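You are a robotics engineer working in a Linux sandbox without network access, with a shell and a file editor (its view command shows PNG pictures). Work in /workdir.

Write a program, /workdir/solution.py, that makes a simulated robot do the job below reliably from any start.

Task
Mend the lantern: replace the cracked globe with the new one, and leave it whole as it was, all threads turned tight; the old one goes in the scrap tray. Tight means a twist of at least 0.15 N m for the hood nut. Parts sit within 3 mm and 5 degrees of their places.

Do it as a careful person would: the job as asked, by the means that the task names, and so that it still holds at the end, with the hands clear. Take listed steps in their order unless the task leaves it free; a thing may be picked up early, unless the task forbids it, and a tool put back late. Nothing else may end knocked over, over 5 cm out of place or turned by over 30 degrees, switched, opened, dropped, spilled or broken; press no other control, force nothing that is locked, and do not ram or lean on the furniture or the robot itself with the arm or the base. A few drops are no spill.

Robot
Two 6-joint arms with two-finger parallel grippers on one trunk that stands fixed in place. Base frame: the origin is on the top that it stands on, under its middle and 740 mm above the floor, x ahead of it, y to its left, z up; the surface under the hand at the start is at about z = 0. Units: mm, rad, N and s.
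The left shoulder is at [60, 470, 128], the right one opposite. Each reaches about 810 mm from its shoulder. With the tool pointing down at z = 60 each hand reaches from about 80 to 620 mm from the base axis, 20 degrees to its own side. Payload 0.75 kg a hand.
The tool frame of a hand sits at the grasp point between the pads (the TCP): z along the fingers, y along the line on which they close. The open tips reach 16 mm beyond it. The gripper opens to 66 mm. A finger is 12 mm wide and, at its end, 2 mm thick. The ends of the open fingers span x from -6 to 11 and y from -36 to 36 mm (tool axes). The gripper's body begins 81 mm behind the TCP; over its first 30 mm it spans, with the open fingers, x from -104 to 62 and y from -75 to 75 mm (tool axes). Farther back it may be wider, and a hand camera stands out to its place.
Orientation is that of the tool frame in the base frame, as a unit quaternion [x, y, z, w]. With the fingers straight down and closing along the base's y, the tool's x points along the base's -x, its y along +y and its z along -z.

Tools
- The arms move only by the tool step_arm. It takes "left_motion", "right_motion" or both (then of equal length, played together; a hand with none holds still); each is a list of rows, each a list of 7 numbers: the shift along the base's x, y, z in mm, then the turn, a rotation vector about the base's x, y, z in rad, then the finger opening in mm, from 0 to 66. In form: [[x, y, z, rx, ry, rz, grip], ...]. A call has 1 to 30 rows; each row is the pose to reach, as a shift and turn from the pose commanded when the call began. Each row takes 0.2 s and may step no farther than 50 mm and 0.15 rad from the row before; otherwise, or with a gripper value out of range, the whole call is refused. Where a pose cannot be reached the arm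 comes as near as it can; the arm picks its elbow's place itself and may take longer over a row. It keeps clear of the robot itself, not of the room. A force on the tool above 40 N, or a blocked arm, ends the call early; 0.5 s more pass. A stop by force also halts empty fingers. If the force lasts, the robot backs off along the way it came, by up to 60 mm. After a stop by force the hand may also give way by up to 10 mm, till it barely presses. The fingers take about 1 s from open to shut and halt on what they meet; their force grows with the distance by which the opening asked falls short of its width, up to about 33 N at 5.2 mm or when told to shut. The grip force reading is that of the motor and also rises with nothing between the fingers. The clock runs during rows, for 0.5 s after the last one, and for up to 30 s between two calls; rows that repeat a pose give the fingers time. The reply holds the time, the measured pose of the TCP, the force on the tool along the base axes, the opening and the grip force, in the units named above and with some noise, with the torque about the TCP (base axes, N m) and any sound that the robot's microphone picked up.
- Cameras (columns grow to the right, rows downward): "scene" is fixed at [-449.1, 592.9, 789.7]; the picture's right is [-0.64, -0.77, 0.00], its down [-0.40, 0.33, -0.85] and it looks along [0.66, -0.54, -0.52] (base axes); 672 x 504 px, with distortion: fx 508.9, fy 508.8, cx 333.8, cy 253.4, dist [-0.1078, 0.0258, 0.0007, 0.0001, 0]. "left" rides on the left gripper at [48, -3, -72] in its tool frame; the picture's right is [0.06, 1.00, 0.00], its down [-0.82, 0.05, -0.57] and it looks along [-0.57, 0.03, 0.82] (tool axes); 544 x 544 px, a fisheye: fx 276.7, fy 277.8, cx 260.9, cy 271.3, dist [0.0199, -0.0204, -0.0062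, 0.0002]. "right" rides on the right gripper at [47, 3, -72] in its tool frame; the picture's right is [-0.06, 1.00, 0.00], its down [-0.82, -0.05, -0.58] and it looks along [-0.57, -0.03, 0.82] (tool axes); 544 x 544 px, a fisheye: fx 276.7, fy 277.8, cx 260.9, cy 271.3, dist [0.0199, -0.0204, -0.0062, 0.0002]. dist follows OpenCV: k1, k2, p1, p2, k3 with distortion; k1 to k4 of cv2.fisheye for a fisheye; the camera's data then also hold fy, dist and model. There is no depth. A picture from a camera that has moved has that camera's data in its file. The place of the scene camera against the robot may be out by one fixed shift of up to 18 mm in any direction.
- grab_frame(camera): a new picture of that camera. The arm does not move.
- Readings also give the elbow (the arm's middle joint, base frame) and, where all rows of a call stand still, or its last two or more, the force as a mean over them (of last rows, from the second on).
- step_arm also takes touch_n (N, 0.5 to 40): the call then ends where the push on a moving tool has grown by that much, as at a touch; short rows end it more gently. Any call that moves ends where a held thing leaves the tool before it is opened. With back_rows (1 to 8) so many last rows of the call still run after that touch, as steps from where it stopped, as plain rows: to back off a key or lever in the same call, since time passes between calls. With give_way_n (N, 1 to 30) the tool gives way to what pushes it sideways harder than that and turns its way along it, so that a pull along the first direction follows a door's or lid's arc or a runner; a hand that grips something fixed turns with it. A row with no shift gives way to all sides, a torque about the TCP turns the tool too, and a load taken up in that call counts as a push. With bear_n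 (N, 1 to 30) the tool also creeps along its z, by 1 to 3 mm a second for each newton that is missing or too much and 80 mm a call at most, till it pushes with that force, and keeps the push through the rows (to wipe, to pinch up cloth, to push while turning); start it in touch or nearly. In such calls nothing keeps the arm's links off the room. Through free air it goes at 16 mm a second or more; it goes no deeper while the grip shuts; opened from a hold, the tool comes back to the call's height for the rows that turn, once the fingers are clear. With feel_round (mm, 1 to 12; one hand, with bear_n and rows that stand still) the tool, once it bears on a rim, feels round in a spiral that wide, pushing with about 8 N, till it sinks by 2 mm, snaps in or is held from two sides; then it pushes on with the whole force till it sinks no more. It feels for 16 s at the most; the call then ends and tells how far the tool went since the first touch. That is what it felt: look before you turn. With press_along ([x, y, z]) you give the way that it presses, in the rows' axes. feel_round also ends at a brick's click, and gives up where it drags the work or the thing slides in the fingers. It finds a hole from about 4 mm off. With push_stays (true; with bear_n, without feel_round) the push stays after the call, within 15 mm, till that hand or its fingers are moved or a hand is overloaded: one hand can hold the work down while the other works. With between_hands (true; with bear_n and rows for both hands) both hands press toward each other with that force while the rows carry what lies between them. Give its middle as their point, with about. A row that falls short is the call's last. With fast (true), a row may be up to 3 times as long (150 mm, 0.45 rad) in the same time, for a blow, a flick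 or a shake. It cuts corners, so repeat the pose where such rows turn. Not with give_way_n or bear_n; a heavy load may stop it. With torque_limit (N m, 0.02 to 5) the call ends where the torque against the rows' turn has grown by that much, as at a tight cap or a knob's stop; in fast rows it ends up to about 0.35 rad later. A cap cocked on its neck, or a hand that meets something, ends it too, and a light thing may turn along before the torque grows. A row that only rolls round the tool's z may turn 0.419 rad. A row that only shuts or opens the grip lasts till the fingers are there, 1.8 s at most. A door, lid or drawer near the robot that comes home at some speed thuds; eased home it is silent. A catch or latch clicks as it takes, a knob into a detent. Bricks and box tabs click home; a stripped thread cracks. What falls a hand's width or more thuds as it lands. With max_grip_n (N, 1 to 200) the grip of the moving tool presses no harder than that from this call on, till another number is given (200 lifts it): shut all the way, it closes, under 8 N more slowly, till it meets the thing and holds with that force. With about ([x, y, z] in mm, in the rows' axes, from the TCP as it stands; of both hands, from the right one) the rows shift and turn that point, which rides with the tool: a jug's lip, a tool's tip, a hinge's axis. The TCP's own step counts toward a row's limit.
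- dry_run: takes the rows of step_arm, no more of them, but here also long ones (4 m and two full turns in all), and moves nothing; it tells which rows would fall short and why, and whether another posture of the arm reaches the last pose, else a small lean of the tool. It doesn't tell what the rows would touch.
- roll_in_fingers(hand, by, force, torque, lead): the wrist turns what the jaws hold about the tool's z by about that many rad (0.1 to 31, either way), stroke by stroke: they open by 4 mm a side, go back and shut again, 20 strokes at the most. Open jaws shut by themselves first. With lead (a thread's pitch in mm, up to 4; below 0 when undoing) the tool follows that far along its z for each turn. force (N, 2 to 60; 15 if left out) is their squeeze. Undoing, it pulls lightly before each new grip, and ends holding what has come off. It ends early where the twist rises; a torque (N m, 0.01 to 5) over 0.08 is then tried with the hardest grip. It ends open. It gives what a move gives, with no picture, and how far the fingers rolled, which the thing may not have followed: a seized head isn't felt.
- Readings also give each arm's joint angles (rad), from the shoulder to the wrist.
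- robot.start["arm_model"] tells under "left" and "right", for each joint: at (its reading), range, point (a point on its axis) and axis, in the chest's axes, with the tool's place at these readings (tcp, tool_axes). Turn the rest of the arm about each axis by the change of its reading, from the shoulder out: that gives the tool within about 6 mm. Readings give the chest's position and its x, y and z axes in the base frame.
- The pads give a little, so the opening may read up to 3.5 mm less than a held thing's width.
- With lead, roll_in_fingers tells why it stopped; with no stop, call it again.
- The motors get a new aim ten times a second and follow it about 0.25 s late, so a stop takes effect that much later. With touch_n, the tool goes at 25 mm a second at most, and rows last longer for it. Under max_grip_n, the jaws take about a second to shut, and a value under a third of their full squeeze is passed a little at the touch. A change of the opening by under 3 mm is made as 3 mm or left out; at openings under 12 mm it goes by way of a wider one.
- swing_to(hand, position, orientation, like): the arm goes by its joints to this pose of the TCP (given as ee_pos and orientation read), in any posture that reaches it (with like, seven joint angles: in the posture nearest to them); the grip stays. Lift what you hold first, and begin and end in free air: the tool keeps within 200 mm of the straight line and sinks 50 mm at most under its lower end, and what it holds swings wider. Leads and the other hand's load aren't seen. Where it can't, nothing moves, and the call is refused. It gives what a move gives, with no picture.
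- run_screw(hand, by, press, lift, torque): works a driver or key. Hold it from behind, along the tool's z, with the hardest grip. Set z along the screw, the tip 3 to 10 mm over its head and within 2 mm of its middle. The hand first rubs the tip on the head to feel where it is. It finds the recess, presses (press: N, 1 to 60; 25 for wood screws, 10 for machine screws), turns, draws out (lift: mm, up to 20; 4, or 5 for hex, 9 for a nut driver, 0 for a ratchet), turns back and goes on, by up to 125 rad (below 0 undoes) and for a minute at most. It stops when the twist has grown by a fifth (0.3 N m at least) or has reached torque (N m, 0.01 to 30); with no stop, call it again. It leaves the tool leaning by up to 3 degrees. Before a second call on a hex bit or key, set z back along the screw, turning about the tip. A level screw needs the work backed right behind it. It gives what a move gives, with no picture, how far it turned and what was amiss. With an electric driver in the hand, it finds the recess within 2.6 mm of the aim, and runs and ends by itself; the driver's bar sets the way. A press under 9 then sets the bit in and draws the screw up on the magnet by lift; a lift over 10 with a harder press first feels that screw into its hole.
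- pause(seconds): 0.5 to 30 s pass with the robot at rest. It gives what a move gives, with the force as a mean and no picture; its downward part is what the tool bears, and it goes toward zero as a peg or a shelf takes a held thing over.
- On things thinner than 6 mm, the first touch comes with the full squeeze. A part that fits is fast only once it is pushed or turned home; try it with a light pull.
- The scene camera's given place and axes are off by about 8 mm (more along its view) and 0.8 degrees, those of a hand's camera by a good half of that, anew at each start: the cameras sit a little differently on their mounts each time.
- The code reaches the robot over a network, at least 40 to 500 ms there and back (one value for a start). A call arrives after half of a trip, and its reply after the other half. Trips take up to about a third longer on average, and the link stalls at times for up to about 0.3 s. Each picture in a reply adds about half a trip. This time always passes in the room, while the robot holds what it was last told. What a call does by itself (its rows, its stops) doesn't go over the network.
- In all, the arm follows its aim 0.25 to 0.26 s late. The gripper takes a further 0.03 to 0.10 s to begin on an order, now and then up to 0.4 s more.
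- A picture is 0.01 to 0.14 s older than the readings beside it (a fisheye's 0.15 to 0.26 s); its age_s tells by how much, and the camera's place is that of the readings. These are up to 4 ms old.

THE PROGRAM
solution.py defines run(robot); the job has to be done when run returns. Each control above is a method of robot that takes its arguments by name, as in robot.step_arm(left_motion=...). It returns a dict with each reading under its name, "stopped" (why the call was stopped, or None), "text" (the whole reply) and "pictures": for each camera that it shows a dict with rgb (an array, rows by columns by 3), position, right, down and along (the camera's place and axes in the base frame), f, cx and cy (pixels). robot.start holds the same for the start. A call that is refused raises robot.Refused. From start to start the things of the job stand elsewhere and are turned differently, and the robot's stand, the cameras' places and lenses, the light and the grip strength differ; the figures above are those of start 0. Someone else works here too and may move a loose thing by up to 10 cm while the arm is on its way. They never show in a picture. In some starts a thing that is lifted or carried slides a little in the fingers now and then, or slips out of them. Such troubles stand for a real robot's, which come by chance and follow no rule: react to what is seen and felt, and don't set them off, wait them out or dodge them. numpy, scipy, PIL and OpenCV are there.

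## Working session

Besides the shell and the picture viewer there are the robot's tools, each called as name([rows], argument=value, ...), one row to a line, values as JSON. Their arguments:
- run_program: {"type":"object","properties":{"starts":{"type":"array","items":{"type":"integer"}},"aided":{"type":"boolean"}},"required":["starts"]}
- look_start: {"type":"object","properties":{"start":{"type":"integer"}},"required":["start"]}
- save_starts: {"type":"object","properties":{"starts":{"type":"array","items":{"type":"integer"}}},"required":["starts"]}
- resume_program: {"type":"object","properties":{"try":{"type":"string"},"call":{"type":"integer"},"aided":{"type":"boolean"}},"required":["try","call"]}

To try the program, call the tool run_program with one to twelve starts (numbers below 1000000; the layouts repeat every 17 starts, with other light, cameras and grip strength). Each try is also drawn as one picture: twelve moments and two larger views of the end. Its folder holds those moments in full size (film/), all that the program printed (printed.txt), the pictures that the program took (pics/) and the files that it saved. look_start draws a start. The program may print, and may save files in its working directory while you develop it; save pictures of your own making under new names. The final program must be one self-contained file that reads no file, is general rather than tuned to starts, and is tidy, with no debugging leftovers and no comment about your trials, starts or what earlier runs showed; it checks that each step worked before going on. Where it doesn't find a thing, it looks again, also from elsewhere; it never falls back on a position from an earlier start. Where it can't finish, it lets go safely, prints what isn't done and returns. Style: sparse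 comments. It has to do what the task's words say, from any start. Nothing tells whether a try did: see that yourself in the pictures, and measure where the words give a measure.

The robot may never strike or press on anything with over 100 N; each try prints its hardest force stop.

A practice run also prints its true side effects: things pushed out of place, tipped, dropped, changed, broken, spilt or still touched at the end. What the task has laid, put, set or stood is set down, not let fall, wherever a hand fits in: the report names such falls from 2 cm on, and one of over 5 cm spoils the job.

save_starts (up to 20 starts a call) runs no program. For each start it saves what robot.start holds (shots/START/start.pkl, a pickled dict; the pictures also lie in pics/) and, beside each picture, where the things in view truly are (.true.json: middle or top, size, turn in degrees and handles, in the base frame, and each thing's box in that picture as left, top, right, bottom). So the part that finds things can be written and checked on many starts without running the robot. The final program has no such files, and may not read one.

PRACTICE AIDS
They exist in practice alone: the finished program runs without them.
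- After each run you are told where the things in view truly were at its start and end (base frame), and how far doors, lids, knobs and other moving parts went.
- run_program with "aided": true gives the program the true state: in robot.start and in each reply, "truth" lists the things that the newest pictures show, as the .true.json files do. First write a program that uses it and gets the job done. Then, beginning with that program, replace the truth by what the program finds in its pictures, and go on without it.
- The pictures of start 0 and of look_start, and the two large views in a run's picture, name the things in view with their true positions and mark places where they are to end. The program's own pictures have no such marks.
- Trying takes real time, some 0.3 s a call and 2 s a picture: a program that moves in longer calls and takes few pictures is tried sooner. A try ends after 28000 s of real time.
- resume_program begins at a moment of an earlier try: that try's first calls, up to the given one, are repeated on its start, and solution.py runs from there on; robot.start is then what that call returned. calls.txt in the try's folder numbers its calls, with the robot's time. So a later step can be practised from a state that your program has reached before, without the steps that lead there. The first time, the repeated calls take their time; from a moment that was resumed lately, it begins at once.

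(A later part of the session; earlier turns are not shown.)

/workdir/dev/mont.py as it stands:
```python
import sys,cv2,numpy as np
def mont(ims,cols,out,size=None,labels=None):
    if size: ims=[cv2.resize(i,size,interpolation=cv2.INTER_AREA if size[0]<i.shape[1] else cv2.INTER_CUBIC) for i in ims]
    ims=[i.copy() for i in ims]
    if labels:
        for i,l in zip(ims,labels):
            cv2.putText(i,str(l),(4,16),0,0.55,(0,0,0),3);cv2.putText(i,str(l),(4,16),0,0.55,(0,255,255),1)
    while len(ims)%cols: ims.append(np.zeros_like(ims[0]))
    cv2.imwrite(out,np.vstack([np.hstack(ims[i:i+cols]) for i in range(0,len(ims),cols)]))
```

View /workdir/view/a.png

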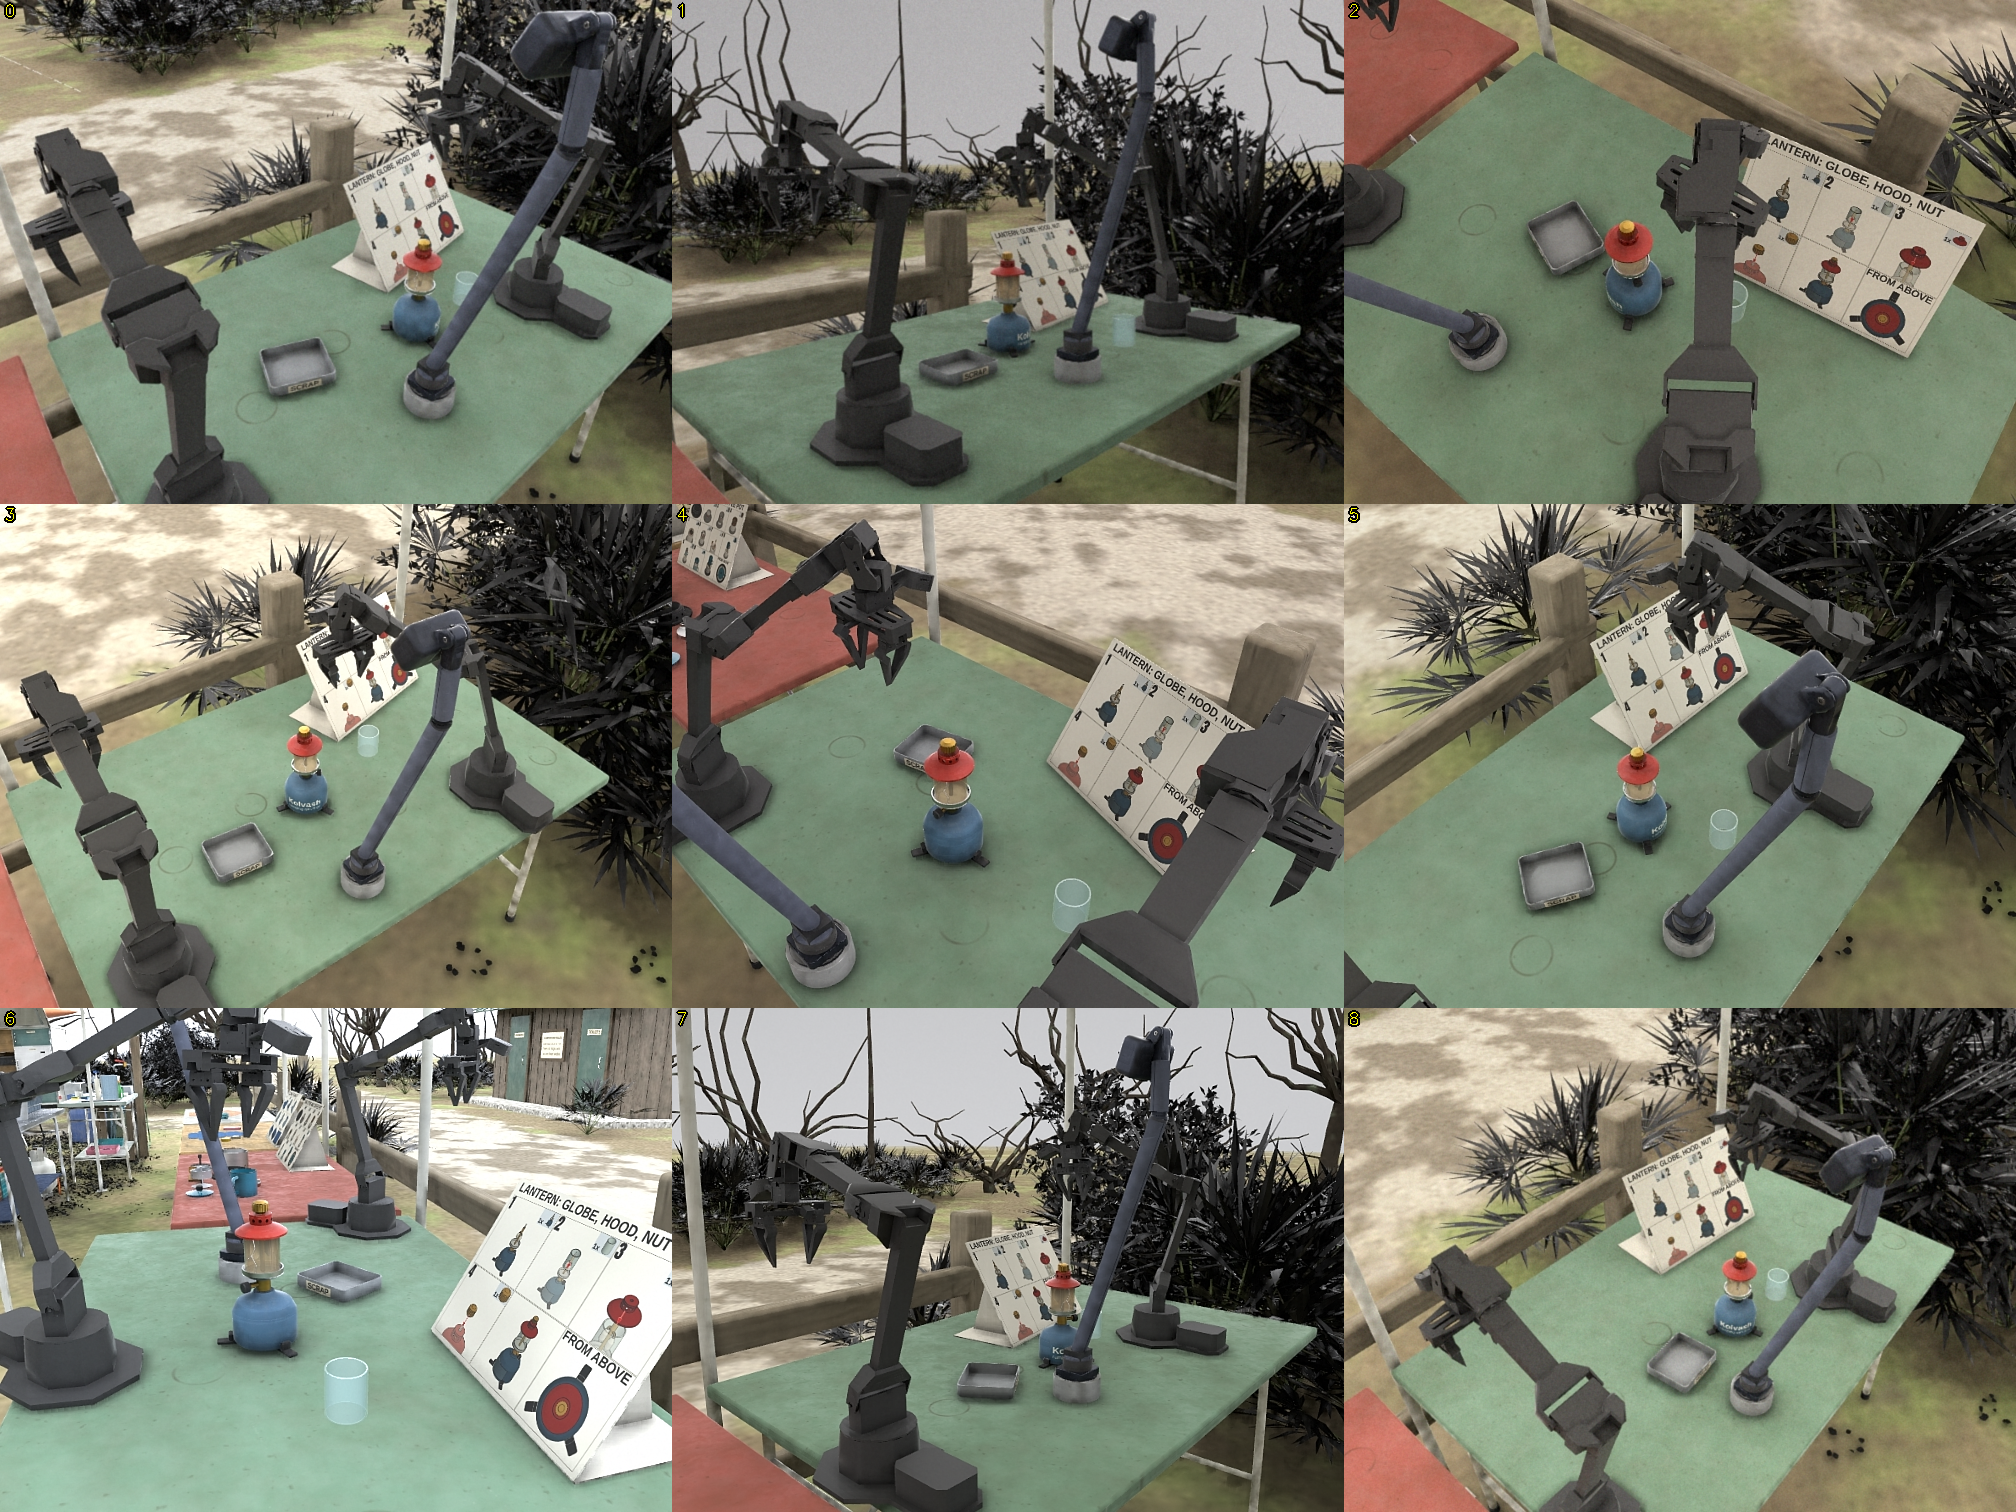

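View /workdir/view/b.png

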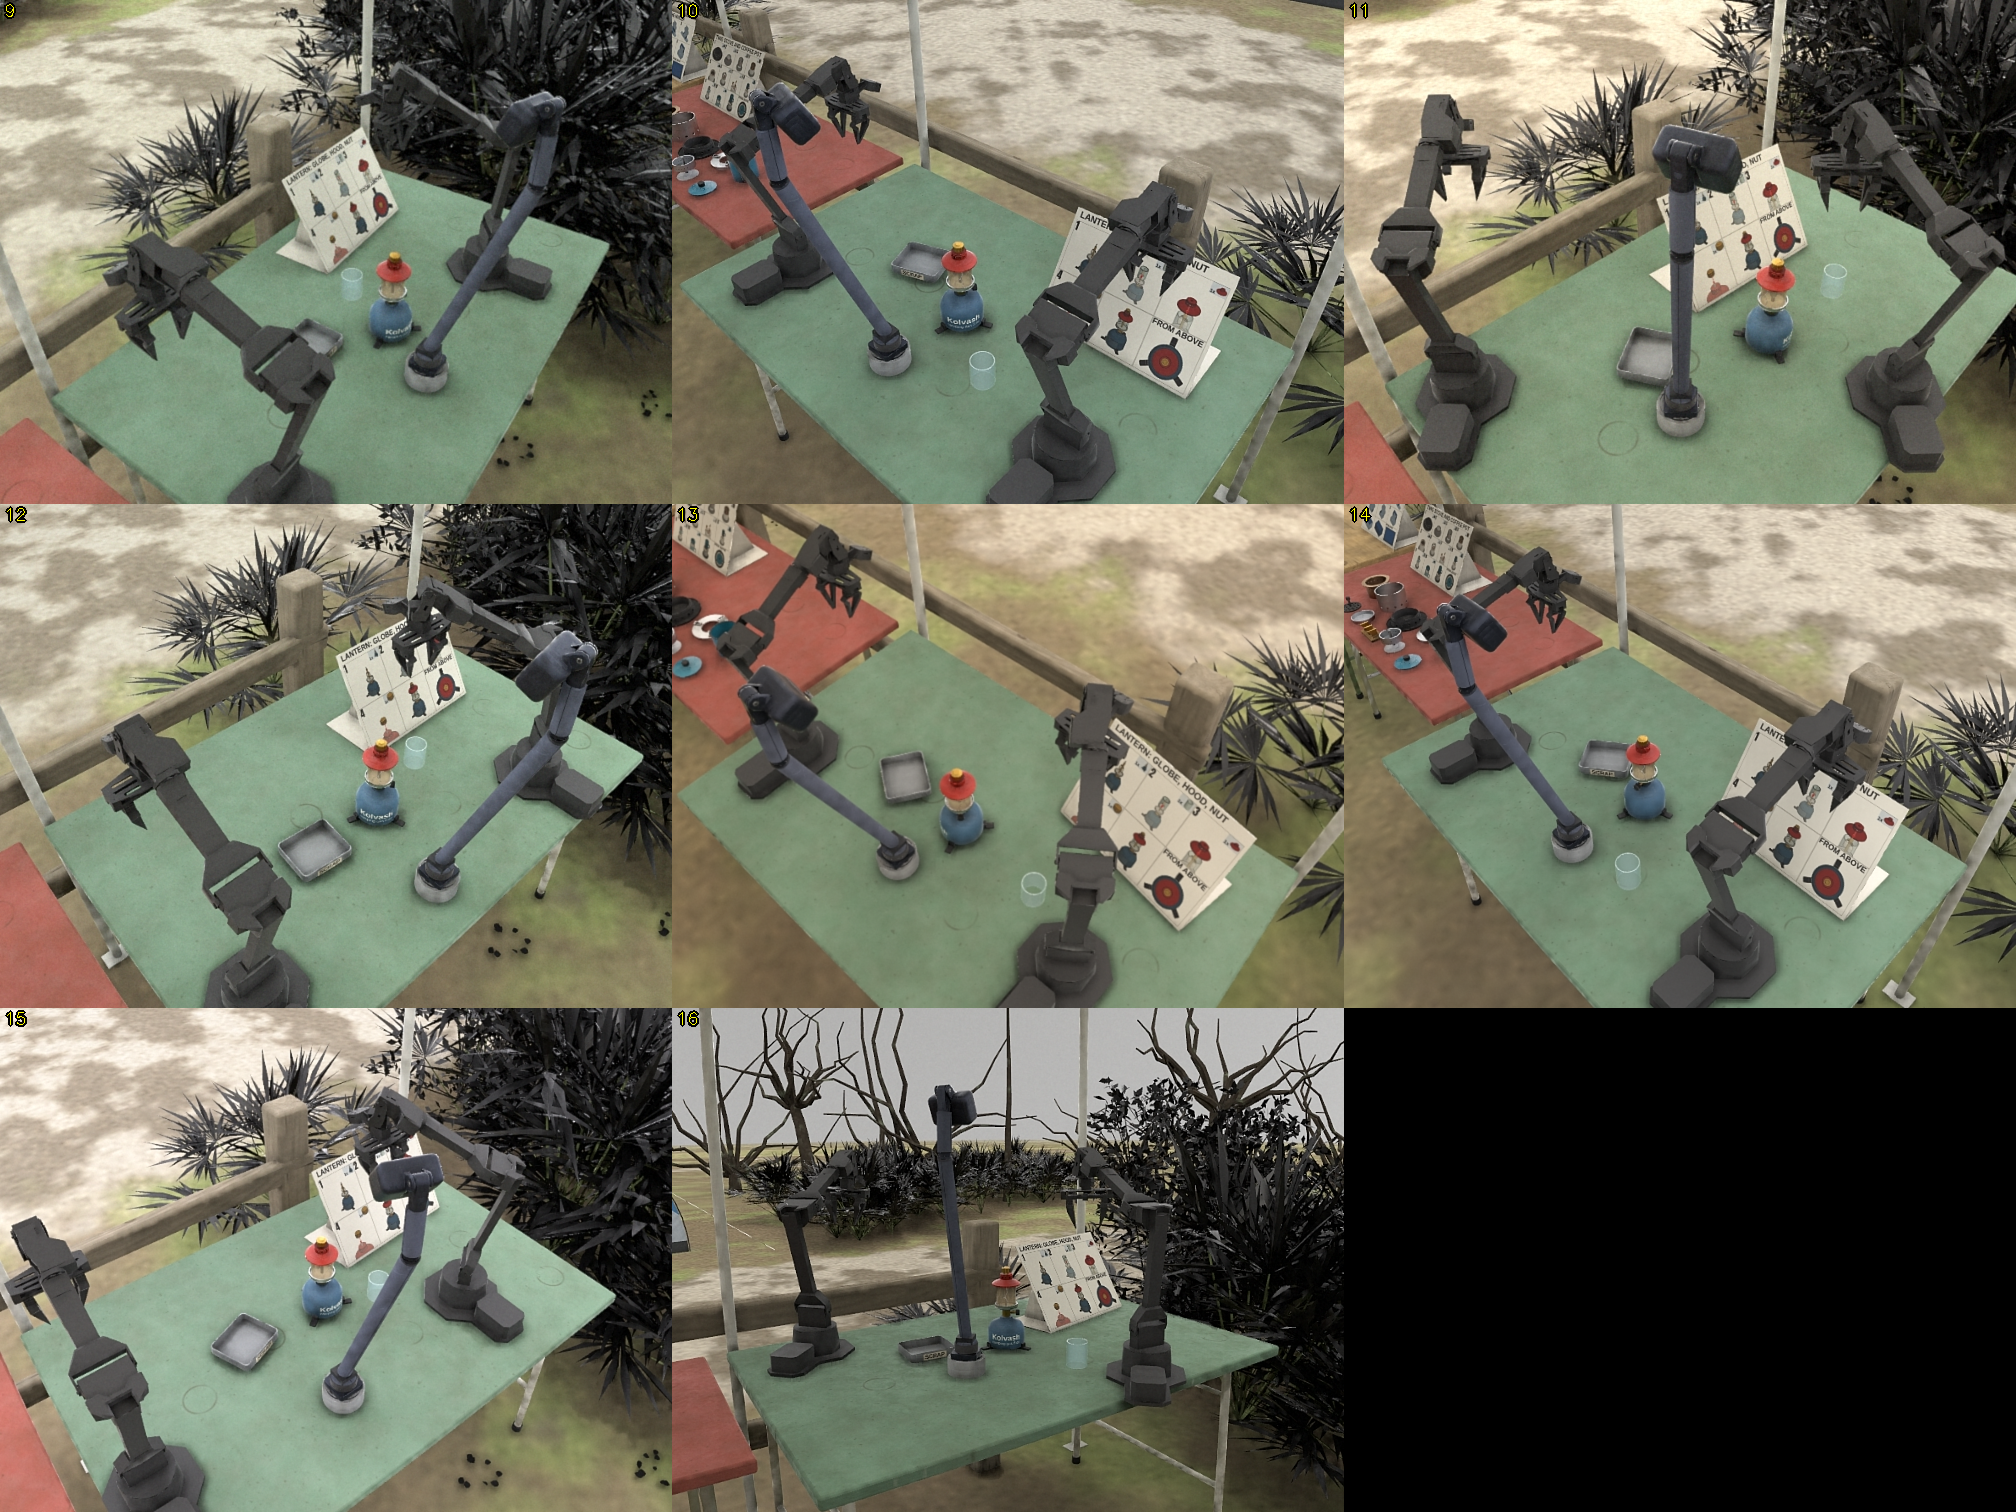

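View /workdir/view/c.png

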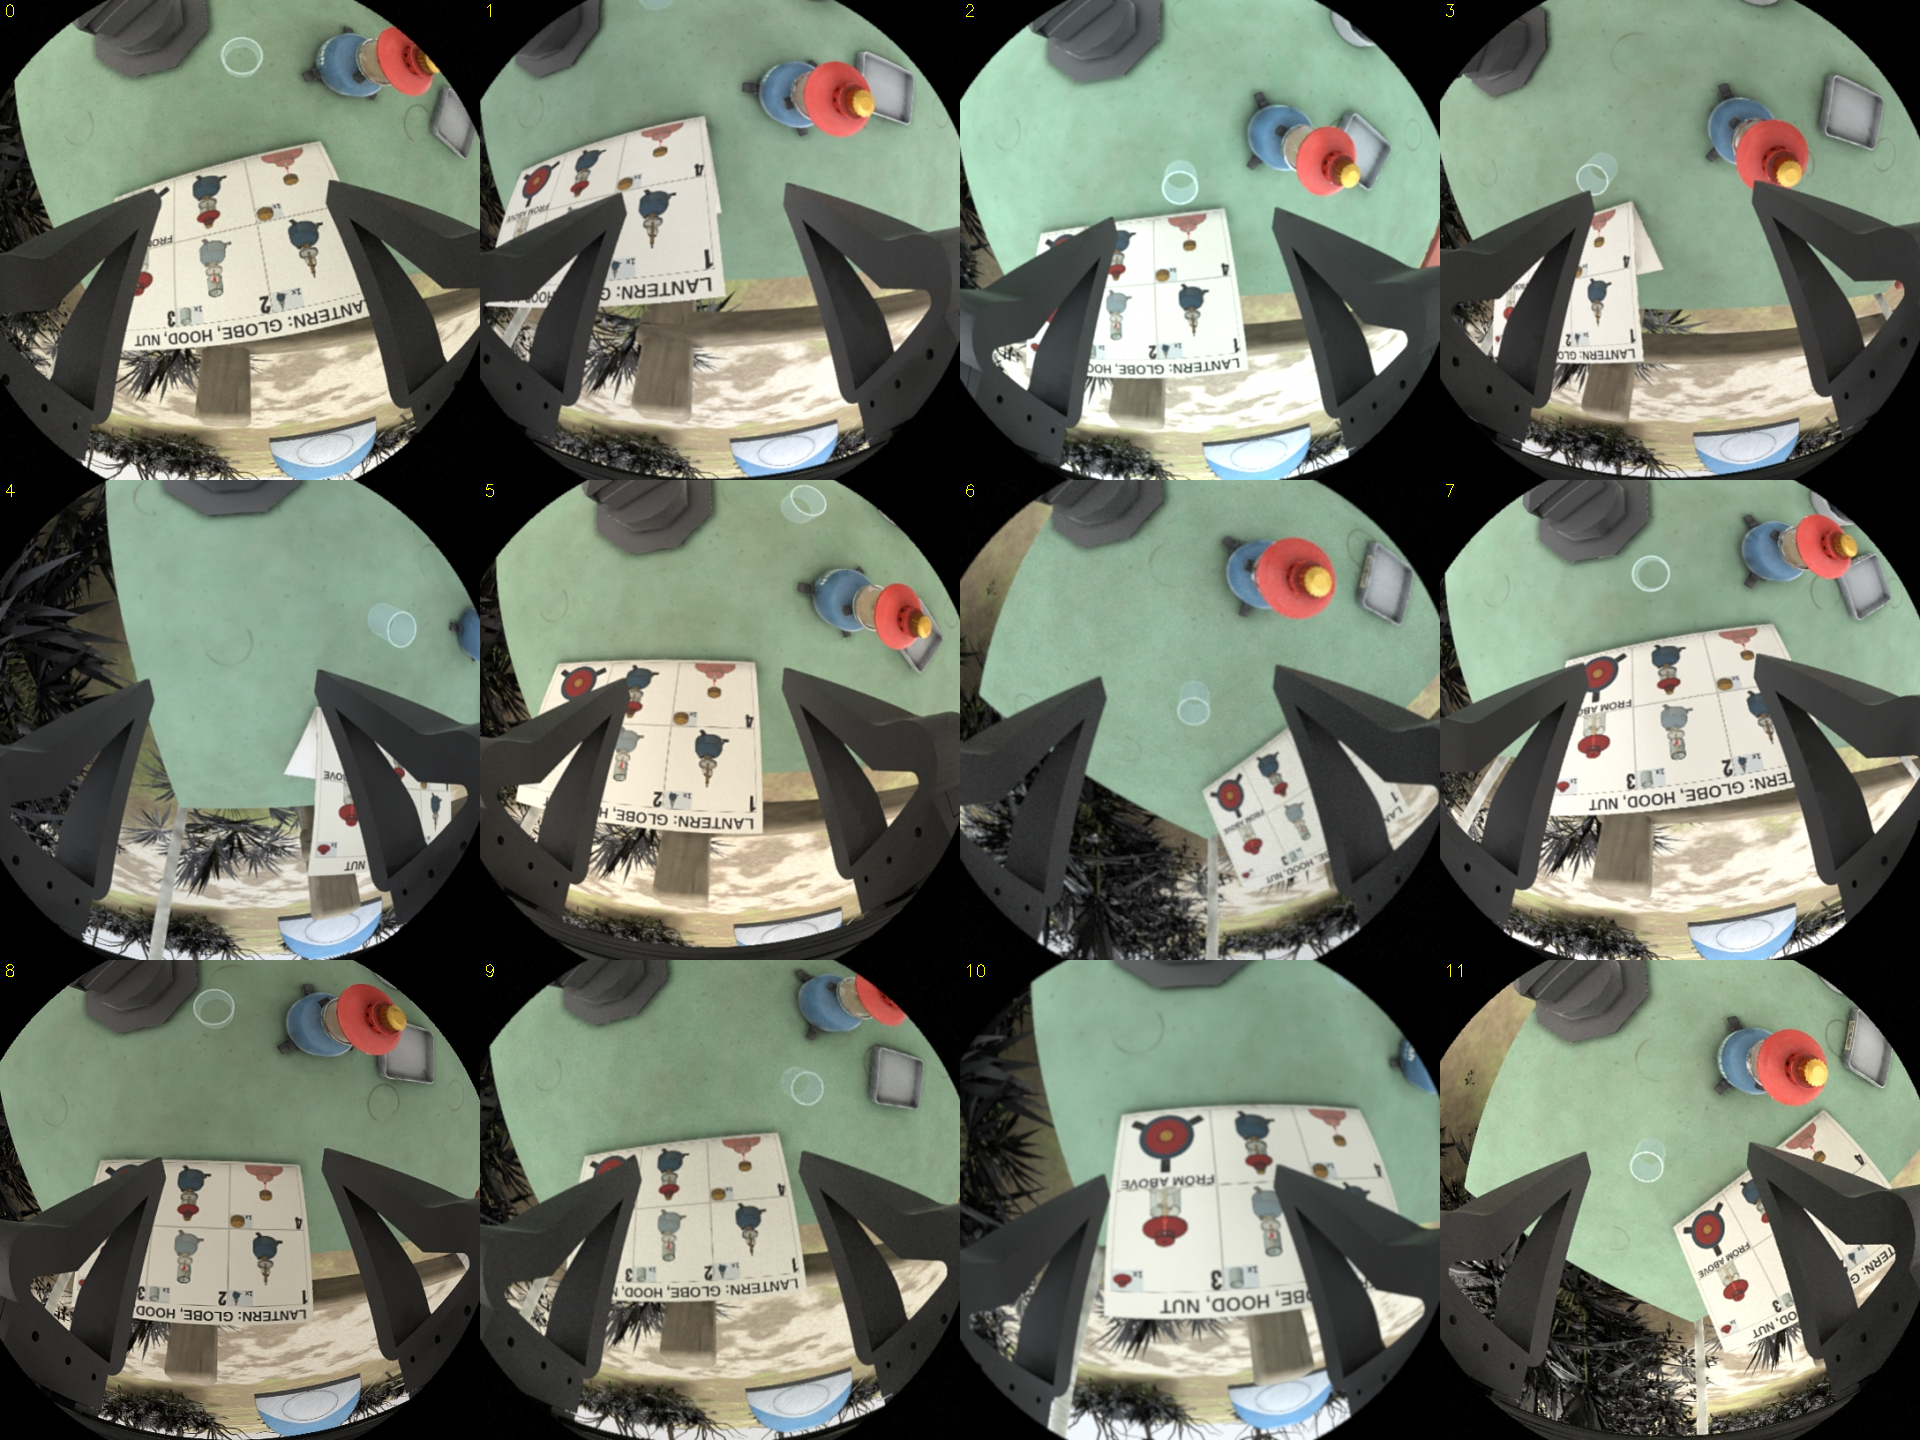

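```bash
cd /workdir && python3 -c "
import sys; sys.path.insert(0,'dev')
from mont import *
import pickle
def L(s,c):
    return pickle.load(open(f'shots/{s}/start.pkl','rb'))['pictures'][c]['rgb'][:,:,::-1].copy()
a=L(6,'scene')
x=cv2.resize(a[180:360,200:330],None,fx=5,fy=5,interpolation=cv2.INTER_CUBIC)
y=cv2.resize(a[170:470,420:672],None,fx=3,fy=3,interpolation=cv2.INTER_CUBIC)
cv2.imwrite('view/a.png',np.hstack([x,y]))
from scipy.spatial.transform import Rotation as R
np.set_printoptions(precision=2,suppress=True,linewidth=200)
for s in range(17):
    d=pickle.load(open(f'shots/{s}/start.pkl','rb'))
    for h in ['right','left']:
        p=d['pictures'][h]; Rt=R.from_quat(d[h+'_orientation']).as_matrix()
        print(s,h,Rt.T@(p['position']-d[h+'_ee_pos']),Rt.T@p['right'],Rt.T@p['along'],p['f'],p['cx'],p['cy'],p['rgb'].shape,p['dist'],d['arm_model'][h]['point'][0],d['chest position'])
"
```

```text
0 right [ 47.85   3.52 -71.56] [-0.06  1.   -0.  ] [-0.57 -0.03  0.82] 276.7 260.9 271.3 (544, 544, 3) [ 0.02 -0.02 -0.01  0.  ] [60.0, -470.0, -48.0] [-0.2, -0.3, 128.2]
0 left [ 47.76  -3.85 -72.34] [ 0.06  1.   -0.  ] [-0.57  0.03  0.82] 276.7 260.9 271.3 (544, 544, 3) [ 0.02 -0.02 -0.01  0.  ] [60.0, 470.0, -48.0] [-0.2, -0.3, 128.2]
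1 right [ 47.29   3.14 -71.2 ] [-0.06  1.    0.  ] [-0.57 -0.04  0.82] 276.7 260.9 271.3 (544, 544, 3) [ 0.02 -0.02 -0.01  0.  ] [60.0, -470.0, -48.0] [-0.2, -0.1, 128.1]
1 left [ 48.2   -2.64 -72.45] [0.06 1.   0.  ] [-0.57  0.03  0.82] 276.7 260.9 271.3 (544, 544, 3) [ 0.02 -0.02 -0.01  0.  ] [60.0, 470.0, -48.0] [-0.2, -0.1, 128.1]
2 right [ 47.31   2.48 -71.57] [-0.06  1.    0.  ] [-0.57 -0.04  0.82] 276.7 260.9 271.3 (544, 544, 3) [ 0.02 -0.02 -0.01  0.  ] [60.0, -470.0, -48.0] [-0.1, -0.0, 128.1]
2 left [ 47.76  -1.84 -72.34] [0.06 1.   0.  ] [-0.57  0.04  0.82] 276.7 260.9 271.3 (544, 544, 3) [ 0.02 -0.02 -0.01  0.  ] [60.0, 470.0, -48.0] [-0.1, -0.0, 128.1]
3 right [ 47.16   2.14 -71.47] [-0.06  1.    0.  ] [-0.57 -0.04  0.82] 276.7 260.9 271.3 (544, 544, 3) [ 0.02 -0.02 -0.01  0.  ] [60.0, -470.0, -48.0] [0.0, 0.0, 128.1]
3 left [ 47.17  -1.7  -72.45] [0.06 1.   0.  ] [-0.57  0.03  0.82] 276.7 260.9 271.3 (544, 544, 3) [ 0.02 -0.02 -0.01  0.  ] [60.0, 470.0, -48.0] [0.0, 0.0, 128.1]
4 right [ 47.28   2.53 -71.36] [-0.06  1.    0.  ] [-0.57 -0.03  0.82] 276.7 260.9 271.3 (544, 544, 3) [ 0.02 -0.02 -0.01  0.  ] [60.0, -470.0, -48.0] [-0.1, -0.0, 128.1]
4 left [ 47.02  -2.48 -71.96] [ 0.06  1.   -0.  ] [-0.57  0.03  0.82] 276.7 260.9 271.3 (544, 544, 3) [ 0.02 -0.02 -0.01  0.  ] [60.0, 470.0, -48.0] [-0.1, -0.0, 128.1]
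5 right [ 47.96   2.66 -71.45] [-0.06  1.    0.  ] [-0.57 -0.04  0.82] 276.7 260.9 271.3 (544, 544, 3) [ 0.02 -0.02 -0.01  0.  ] [60.0, -470.0, -48.0] [0.1, 0.0, 128.0]
5 left [ 47.09  -3.24 -72.17] [0.06 1.   0.  ] [-0.58  0.03  0.82] 276.7 260.9 271.3 (544, 544, 3) [ 0.02 -0.02 -0.01  0.  ] [60.0, 470.0, -48.0] [0.1, 0.0, 128.0]
6 right [ 47.15   3.07 -71.57] [-0.06  1.    0.  ] [-0.57 -0.04  0.82] 276.7 260.9 271.3 (544, 544, 3) [ 0.02 -0.02 -0.01  0.  ] [60.0, -470.0, -48.0] [-0.1, 0.0, 128.0]
6 left [ 48.12  -2.31 -72.24] [0.06 1.   0.  ] [-0.57  0.03  0.82] 276.7 260.9 271.3 (544, 544, 3) [ 0.02 -0.02 -0.01  0.  ] [60.0, 470.0, -48.0] [-0.1, 0.0, 128.0]
7 right [ 46.66   3.17 -71.57] [-0.06  1.    0.  ] [-0.57 -0.04  0.82] 276.7 260.9 271.3 (544, 544, 3) [ 0.02 -0.02 -0.01  0.  ] [60.0, -470.0, -48.0] [-0.0, -0.1, 127.8]
7 left [ 48.16  -2.75 -72.34] [0.06 1.   0.  ] [-0.57  0.03  0.82] 276.7 260.9 271.3 (544, 544, 3) [ 0.02 -0.02 -0.01  0.  ] [60.0, 470.0, -48.0] [-0.0, -0.1, 127.8]
8 right [ 47.16   3.33 -71.47] [-0.06  1.    0.  ] [-0.57 -0.04  0.82] 276.7 260.9 271.3 (544, 544, 3) [ 0.02 -0.02 -0.01  0.  ] [60.0, -470.0, -48.0] [-0.0, 0.1, 128.1]
8 left [ 48.    -3.13 -72.24] [ 0.06  1.   -0.  ] [-0.58  0.03  0.82] 276.7 260.9 271.3 (544, 544, 3) [ 0.02 -0.02 -0.01  0.  ] [60.0, 470.0, -48.0] [-0.0, 0.1, 128.1]
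9 right [ 47.8    2.88 -71.57] [-0.06  1.    0.  ] [-0.57 -0.03  0.82] 276.7 260.9 271.3 (544, 544, 3) [ 0.02 -0.02 -0.01  0.  ] [60.0, -470.0, -48.0] [0.1, -0.0, 128.0]
9 left [ 46.56  -2.85 -72.17] [0.06 1.   0.  ] [-0.57  0.03  0.82] 276.7 260.9 271.3 (544, 544, 3) [ 0.02 -0.02 -0.01  0.  ] [60.0, 470.0, -48.0] [0.1, -0.0, 128.0]
10 right [ 48.06   2.86 -71.45] [-0.06  1.   -0.  ] [-0.57 -0.03  0.82] 276.7 260.9 271.3 (544, 544, 3) [ 0.02 -0.02 -0.01  0.  ] [60.0, -470.0, -48.0] [-0.0, 0.2, 128.1]
10 left [ 47.28  -3.63 -72.07] [ 0.06  1.   -0.  ] [-0.57  0.04  0.82] 276.7 260.9 271.3 (544, 544, 3) [ 0.02 -0.02 -0.01  0.  ] [60.0, 470.0, -48.0] [-0.0, 0.2, 128.1]
11 right [ 48.16   2.82 -71.75] [-0.06  1.    0.  ] [-0.57 -0.04  0.82] 276.7 260.9 271.3 (544, 544, 3) [ 0.02 -0.02 -0.01  0.  ] [60.0, -470.0, -48.0] [-0.1, -0.2, 128.0]
11 left [ 46.74  -3.42 -72.47] [0.06 1.   0.  ] [-0.57  0.03  0.82] 276.7 260.9 271.3 (544, 544, 3) [ 0.02 -0.02 -0.01  0.  ] [60.0, 470.0, -48.0] [-0.1, -0.2, 128.0]
12 right [ 46.93   2.81 -71.6 ] [-0.06  1.   -0.  ] [-0.57 -0.03  0.82] 276.7 260.9 271.3 (544, 544, 3) [ 0.02 -0.02 -0.01  0.  ] [60.0, -470.0, -48.0] [-0.1, 0.1, 127.9]
12 left [ 47.99  -2.33 -71.95] [ 0.06  1.   -0.  ] [-0.57  0.04  0.82] 276.7 260.9 271.3 (544, 544, 3) [ 0.02 -0.02 -0.01  0.  ] [60.0, 470.0, -48.0] [-0.1, 0.1, 127.9]
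13 right [ 47.51   3.78 -71.67] [-0.06  1.    0.  ] [-0.57 -0.04  0.82] 276.7 260.9 271.3 (544, 544, 3) [ 0.02 -0.02 -0.01  0.  ] [60.0, -470.0, -48.0] [0.1, -0.0, 128.1]
13 left [ 48.1   -3.39 -72.05] [0.06 1.   0.  ] [-0.57  0.03  0.82] 276.7 260.9 271.3 (544, 544, 3) [ 0.02 -0.02 -0.01  0.  ] [60.0, 470.0, -48.0] [0.1, -0.0, 128.1]
14 right [ 47.74   3.39 -71.55] [-0.06  1.    0.  ] [-0.57 -0.04  0.82] 276.7 260.9 271.3 (544, 544, 3) [ 0.02 -0.02 -0.01  0.  ] [60.0, -470.0, -48.0] [0.0, -0.2, 128.0]
14 left [ 47.46  -3.56 -72.06] [0.06 1.   0.  ] [-0.57  0.03  0.82] 276.7 260.9 271.3 (544, 544, 3) [ 0.02 -0.02 -0.01  0.  ] [60.0, 470.0, -48.0] [0.0, -0.2, 128.0]
15 right [ 45.52   2.84 -68.38] [-0.06  1.   -0.  ] [-0.57 -0.03  0.82] 276.7 260.9 271.3 (544, 544, 3) [ 0.02 -0.02 -0.01  0.  ] [60.0, -470.0, -48.0] [-0.0, 0.1, 127.9]
15 left [ 48.64  -2.24 -72.33] [ 0.06  1.   -0.  ] [-0.57  0.03  0.82] 276.7 260.9 271.3 (544, 544, 3) [ 0.02 -0.02 -0.01  0.  ] [60.0, 470.0, -48.0] [-0.0, 0.1, 127.9]
16 right [ 47.89   2.57 -71.46] [-0.06  1.    0.  ] [-0.57 -0.04  0.82] 276.7 260.9 271.3 (544, 544, 3) [ 0.02 -0.02 -0.01  0.  ] [60.0, -470.0, -48.0] [-0.1, 0.0, 127.9]
16 left [ 46.76  -2.65 -72.37] [0.06 1.   0.  ] [-0.57  0.03  0.82] 276.7 260.9 271.3 (544, 544, 3) [ 0.02 -0.02 -0.01  0.  ] [60.0, 470.0, -48.0] [-0.1, 0.0, 127.9]
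```

View /workdir/view/a.png

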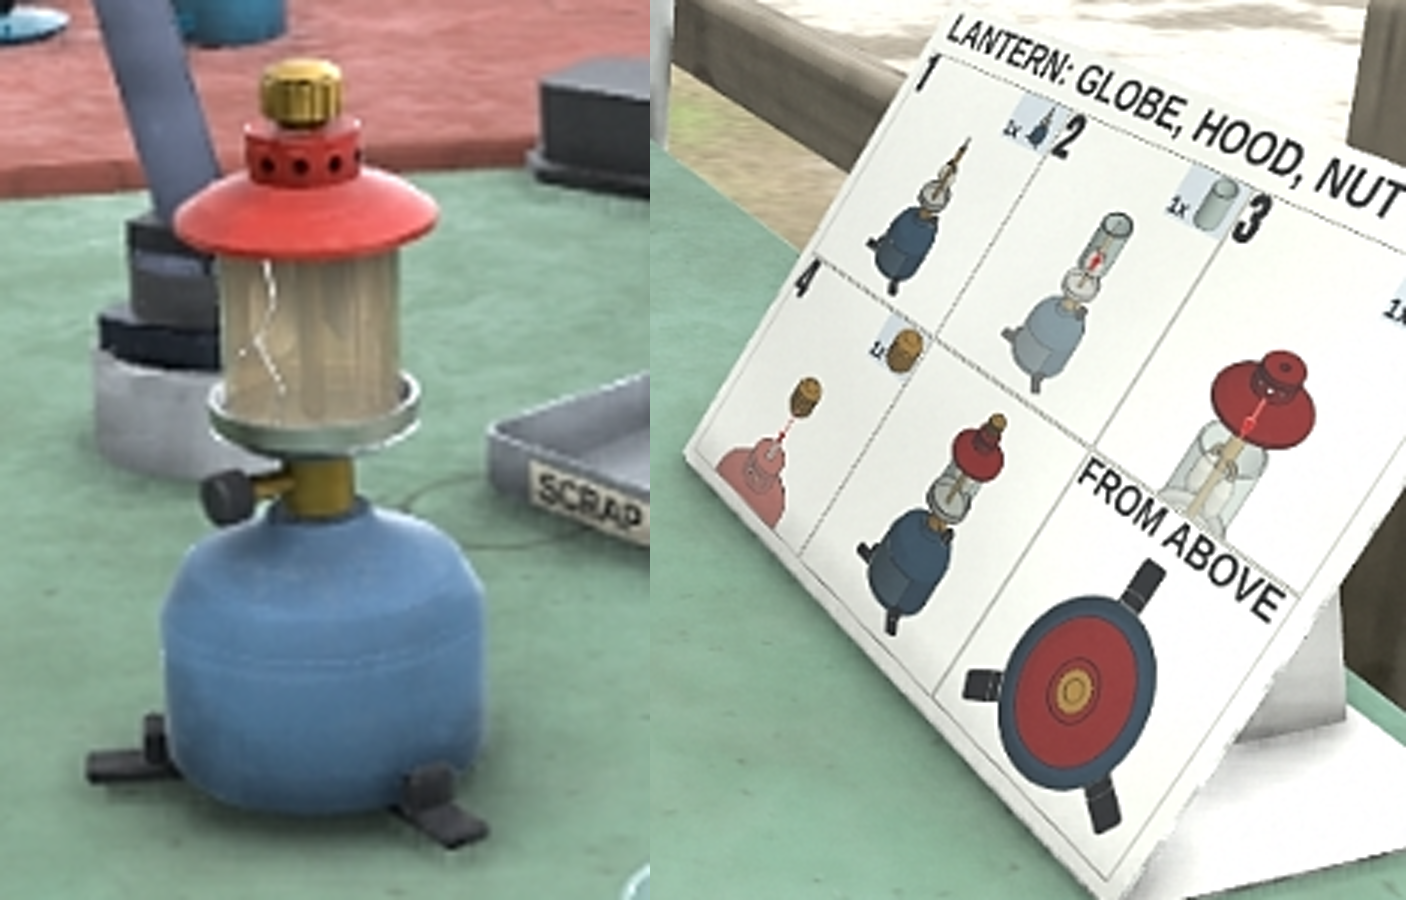

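```bash
cd /workdir && cat > dev/lib0.py <<'EOF'
import numpy as np, pickle, time, cv2
from scipy.spatial.transform import Rotation as Rot
np.set_printoptions(precision=2, suppress=True, linewidth=200)
SH={'left':np.array([60,470.,128]),'right':np.array([60,-470.,128])}
def toolR(az, tilt, roll=0.0):
    """tool z leans by tilt from straight down toward azimuth az"""
    R0=np.diag([-1.,1,-1])
    return Rot.from_euler('z',az).as_matrix()@Rot.from_euler('y',-tilt).as_matrix()@R0@Rot.from_euler('z',roll).as_matrix()
class Bot:
    def __init__(s,robot):
        s.r=robot; s.last=robot.start; s.log=[]; s.n=0
        s.cmd={h:[np.array(s.last[h+'_ee_pos'],float),Rot.from_quat(s.last[h+'_orientation']).as_matrix()] for h in('left','right')}
        s.grip={h:66. for h in('left','right')}
        s.keep('start',robot.start)
    def keep(s,tag,rep):
        d={k:v for k,v in rep.items() if k!='pictures'}
        d['pictures']={c:dict(p) for c,p in (rep.get('pictures') or {}).items()}
        d['tag']=tag; d['cmd']={h:[a.copy() for a in v] for h,v in s.cmd.items()}
        s.log.append(d)
        if 'left_ee_pos' in rep: s.last=rep
    def save(s): pickle.dump(s.log,open('log.pkl','wb'))
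    def pos(s,h): return np.array(s.last[h+'_ee_pos'],float)
    def rot(s,h): return Rot.from_quat(s.last[h+'_orientation']).as_matrix()
    def show(s,tag,h):
        r=s.last
        print(f"{tag} t={r['time']} pos {s.pos(h)} err {s.pos(h)-s.cmd[h][0]} rerr {np.degrees(Rot.from_matrix(s.rot(h)@s.cmd[h][1].T).as_rotvec())} F {r[h+'_ft_force']} T {r[h+'_wrist_torque']} gap {r[h+'_finger_gap']} gf {r[h+'_grasp_force']} q {r[h+'_joint angles']} stop {r['stopped']}", r.get('sound',''))
    def move(s,h,p=None,R=None,grip=None,step=30,rstep=0.12,hold=0,tag='move',**kw):
        p0,R0=s.cmd[h]
        p=p0 if p is None else np.array(p,float); R=R0 if R is None else R
        if grip is not None: s.grip[h]=float(grip)
        rv=Rot.from_matrix(R@R0.T).as_rotvec(); d=p-p0
        n=max(1,int(np.ceil(max(np.linalg.norm(d)/step,np.linalg.norm(rv)/rstep))))
        fr=[(i+1)/n for i in range(n)]+[1.]*hold; done=0.
        while fr:
            part,fr=fr[:30],fr[30:]
            rows=[[*(d*(f-done)).tolist(),*(rv*(f-done)).tolist(),s.grip[h]] for f in part]
            rep=s.r.step_arm(**{h+'_motion':rows},**kw); done=part[-1]
            s.cmd[h]=[p0+d*done,Rot.from_rotvec(rv*done).as_matrix()@R0]
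            s.keep(tag,rep)
            if rep['stopped']: break
        s.show(tag,h)
        return rep
    def look(s,c,tag='look'):
        rep=s.r.grab_frame(camera=c); s.keep(tag,rep); return rep
def thing(rep,name):
    t=rep['truth']
    t=t['things'] if isinstance(t,dict) else t
    for o in t:
        if o['name']==name: return o
EOF
cat > dev/e1.py <<'EOF'
def run(robot):
    import os,sys
    print(os.getcwd(), os.cpu_count(), [a for a in dir(robot) if a[0]!='_'])
    b=Bot(robot)
    try:
        print(robot.start['truth'])
        L=np.array(thing(robot.start,'hood nut')['centre'])
        h='right'
        az=np.arctan2(*(L-SH[h])[1::-1])
        t=time.time()
        r=b.move(h,L+[0,0,90],toolR(az,0),hold=2); print(r['text'], list(r.keys()), list(r['pictures']), time.time()-t)
        t=time.time(); r=b.look(h); print(r['text'], list(r.keys()), time.time()-t)
        for g in (40,20,0,66):
            b.move(h,grip=g,hold=3); b.look(h)
        r=robot.dry_run(right_motion=[[0,0,100,0,0,0,66],[0,0,300,0,0,0,66]]); print(r)
        r=robot.dry_run(right_motion=[[-150,130,0,0,0,0,66]]); print(r)
        for d in ([2,0,0],[2,0,0],[2,0,0],[2,0,0],[-2,0,0],[-2,0,0],[-2,0,0],[-2,0,0],[-2,0,0],[0,2,0],[0,2,0],[0,2,0],[0,-2,0],[0,-2,0],[0,-2,0],[0,0,2],[0,0,2],[0,0,2],[0,0,2],[0,0,-2],[0,0,-2],[0,0,-2],[0,0,-2],[0,0,-2]):
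            b.move(h,b.cmd[h][0]+d,tag=str(d))
        r=robot.pause(seconds=3); b.keep('pause',r); b.show('pause',h)
        b.move(h,L+[0,0,45],hold=2); b.look(h)
        h='left'
        az=np.arctan2(*(L-SH[h])[1::-1]); u=np.array([np.cos(az),np.sin(az),0])
        b.move(h,L-u*120+[0,0,0],toolR(az,np.radians(60)),hold=2); b.look(h); b.look('scene')
        b.move(h,L-u*120+[0,0,-30],toolR(az,np.radians(90)),hold=2); b.look(h); b.look('scene')
        b.move(h,None,toolR(az,np.radians(90),1.5),hold=2); b.look(h)
        b.move(h,None,toolR(az,np.radians(90),3.0),hold=2); b.look(h); b.look('scene')
    finally:
        b.save()
EOF
cat dev/lib0.py dev/e1.py > solution.py
```

```text
(no output)
```

run_program(starts=[6], aided=true)

```text
start 6: the program ran to its end; ended at 48 s after 50 calls; force stops 0; side effects: none; picture: runs/002_start6/film.png
truly, at the start (base frame, mm): canister lantern middle [252.0, -222.0, 118.0], turned -108.0 degrees; new globe middle [469.0, -336.0, 35.0], turned 136.0 degrees; lantern hood middle [238.0, -218.0, 206.0], turned -108.0 degrees; hood nut middle [238.0, -218.0, 232.0], turned -108.0 degrees; cracked globe middle [238.0, -218.0, 159.0], turned -108.0 degrees; scrap tray top [216.0, 54.0, 4.0], turned -13.0 degrees
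truly, at the end (base frame, mm): canister lantern middle [252.0, -222.0, 118.0], turned -108.0 degrees; new globe middle [469.0, -336.0, 35.0], turned 136.0 degrees; lantern hood middle [238.0, -218.0, 206.0], turned -108.0 degrees; hood nut middle [238.0, -218.0, 232.0], turned -108.0 degrees; cracked globe middle [238.0, -218.0, 159.0], turned -108.0 degrees; scrap tray top [216.0, 54.0, 4.0], turned -13.0 degrees; scrap tray middle [216.0, 54.0, 14.0], turned -13.0 degrees
one 
[0, 0, 2] t=24.8 pos [ 234.2 -217.7  325.1] err [-1.8  0.3 -4.9] rerr [-0.58  0.86 -0.15] F [-2.2, -3.2, -5.9] T [0.14, -0.04, -0.01] gap 65.9 gf 0.0 q [0.962, -0.115, 0.0, 1.375, 0.007, 1.899, 0.01] stop None 
[0, 0, -2] t=25.6 pos [ 234.4 -217.5  325.6] err [-1.6  0.5 -2.4] rerr [-0.58  0.86 -0.15] F [-0.6, 1.3, -0.2] T [-0.04, 0.07, -0.07] gap 65.9 gf 0.1 q [0.962, -0.115, 0.0, 1.374, 0.007, 1.899, 0.01] stop None 
[0, 0, -2] t=26.4 pos [ 235.2 -216.4  325.5] err [-0.8  1.6 -0.5] rerr [-0.16  0.56 -0.25] F [1.7, 3.9, 3.9] T [-0.05, 0.08, -0.04] gap 65.9 gf 0.0 q [0.962, -0.115, 0.0, 1.374, 0.007, 1.892, 0.01] stop None 
[0, 0, -2] t=27.1 pos [ 235.5 -215.9  323. ] err [-0.5  2.1 -1. ] rerr [-0.16  0.56 -0.25] F [3.1, 5.6, 5.9] T [-0.07, 0.11, -0.08] gap 65.9 gf 0.1 q [0.962, -0.115, 0.0, 1.382, 0.007, 1.883, 0.01] stop None 
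[0, 0, -2] t=27.9 pos [ 235.7 -215.7  320.1] err [-0.3  2.3 -1.9] rerr [-0.21  0.66 -0.25] F [3.1, 6.7, 5.6] T [-0.08, 0.04, -0.08] gap 65.9 gf 0.0 q [0.962, -0.117, 0.0, 1.393, 0.007, 1.876, 0.01] stop None 
[0, 0, -2] t=28.7 pos [ 236.  -215.4  317.9] err [ 0.   2.6 -2.1] rerr [-0.37  0.71 -0.15] F [4.1, 6.5, 4.6] T [-0.03, 0.04, -0.08] gap 65.9 gf 0.1 q [0.962, -0.117, 0.0, 1.401, 0.007, 1.869, 0.01] stop None 
pause t=32.2 pos [ 235.9 -215.8  317.7] err [-0.1  2.2 -2.3] rerr [-0.37  0.71 -0.15] F [2.8, 5.1, 4.1] T [-0.07, 0.08, -0.06] gap 65.9 gf 0.0 q [0.962, -0.117, 0.0, 1.403, 0.007, 1.869, 0.01] stop None 
move t=33.6 pos [ 236.5 -216.3  274.7] err [-1.5  1.7 -2.3] rerr [-0.37  0.71 -0.15] F [2.8, 6.5, 4.2] T [-0.09, 0.07, -0.1] gap 65.9 gf 0.0 q [0.958, -0.15, 0.0, 1.583, 0.007, 1.721, 0.007] stop None 
move t=38.6 pos [208.2 -98.1 221.7] err [  0.26   3.73 -10.3 ] rerr [0.88 0.49 0.29] F [-2.2, 6.9, -0.6] T [0.14, 0.09, 0.05] gap 65.9 gf 0.0 q [1.316, 0.234, 0.0, 1.613, 0.0, 0.267, 0.007] stop None 
move t=40.8 pos [ 207.8 -101.5  198.7] err [-0.14  0.33 -3.3 ] rerr [ 0.34  0.04 -0.14] F [1.3, -1.1, 3.1] T [0.16, 0.11, -0.04] gap 65.9 gf 0.0 q [1.316, 0.347, 0.0, 1.909, -0.01, -0.679, 0.005] stop None 
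move t=44.5 pos [ 206.  -102.   192.8] err [-1.94 -0.17 -9.2 ] rerr [ 1.48  0.54 -0.74] F [0.9, -1.8, -0.2] T [0.05, 0.03, -0.04] gap 65.9 gf 0.1 q [1.316, 0.353, 0.0, 1.909, -0.024, -0.665, -1.48] stop None 
move t=48.1 pos [ 207.9 -101.1  187.4] err [ -0.04   0.73 -14.6 ] rerr [ 2.93  0.99 -0.14] F [-0.3, -0.2, -1.8] T [-0.15, 0.03, 0.08] gap 65.9 gf 0.1 q [1.316, 0.351, 0.0, 1.909, -0.007, -0.637, -2.991] stop None
```

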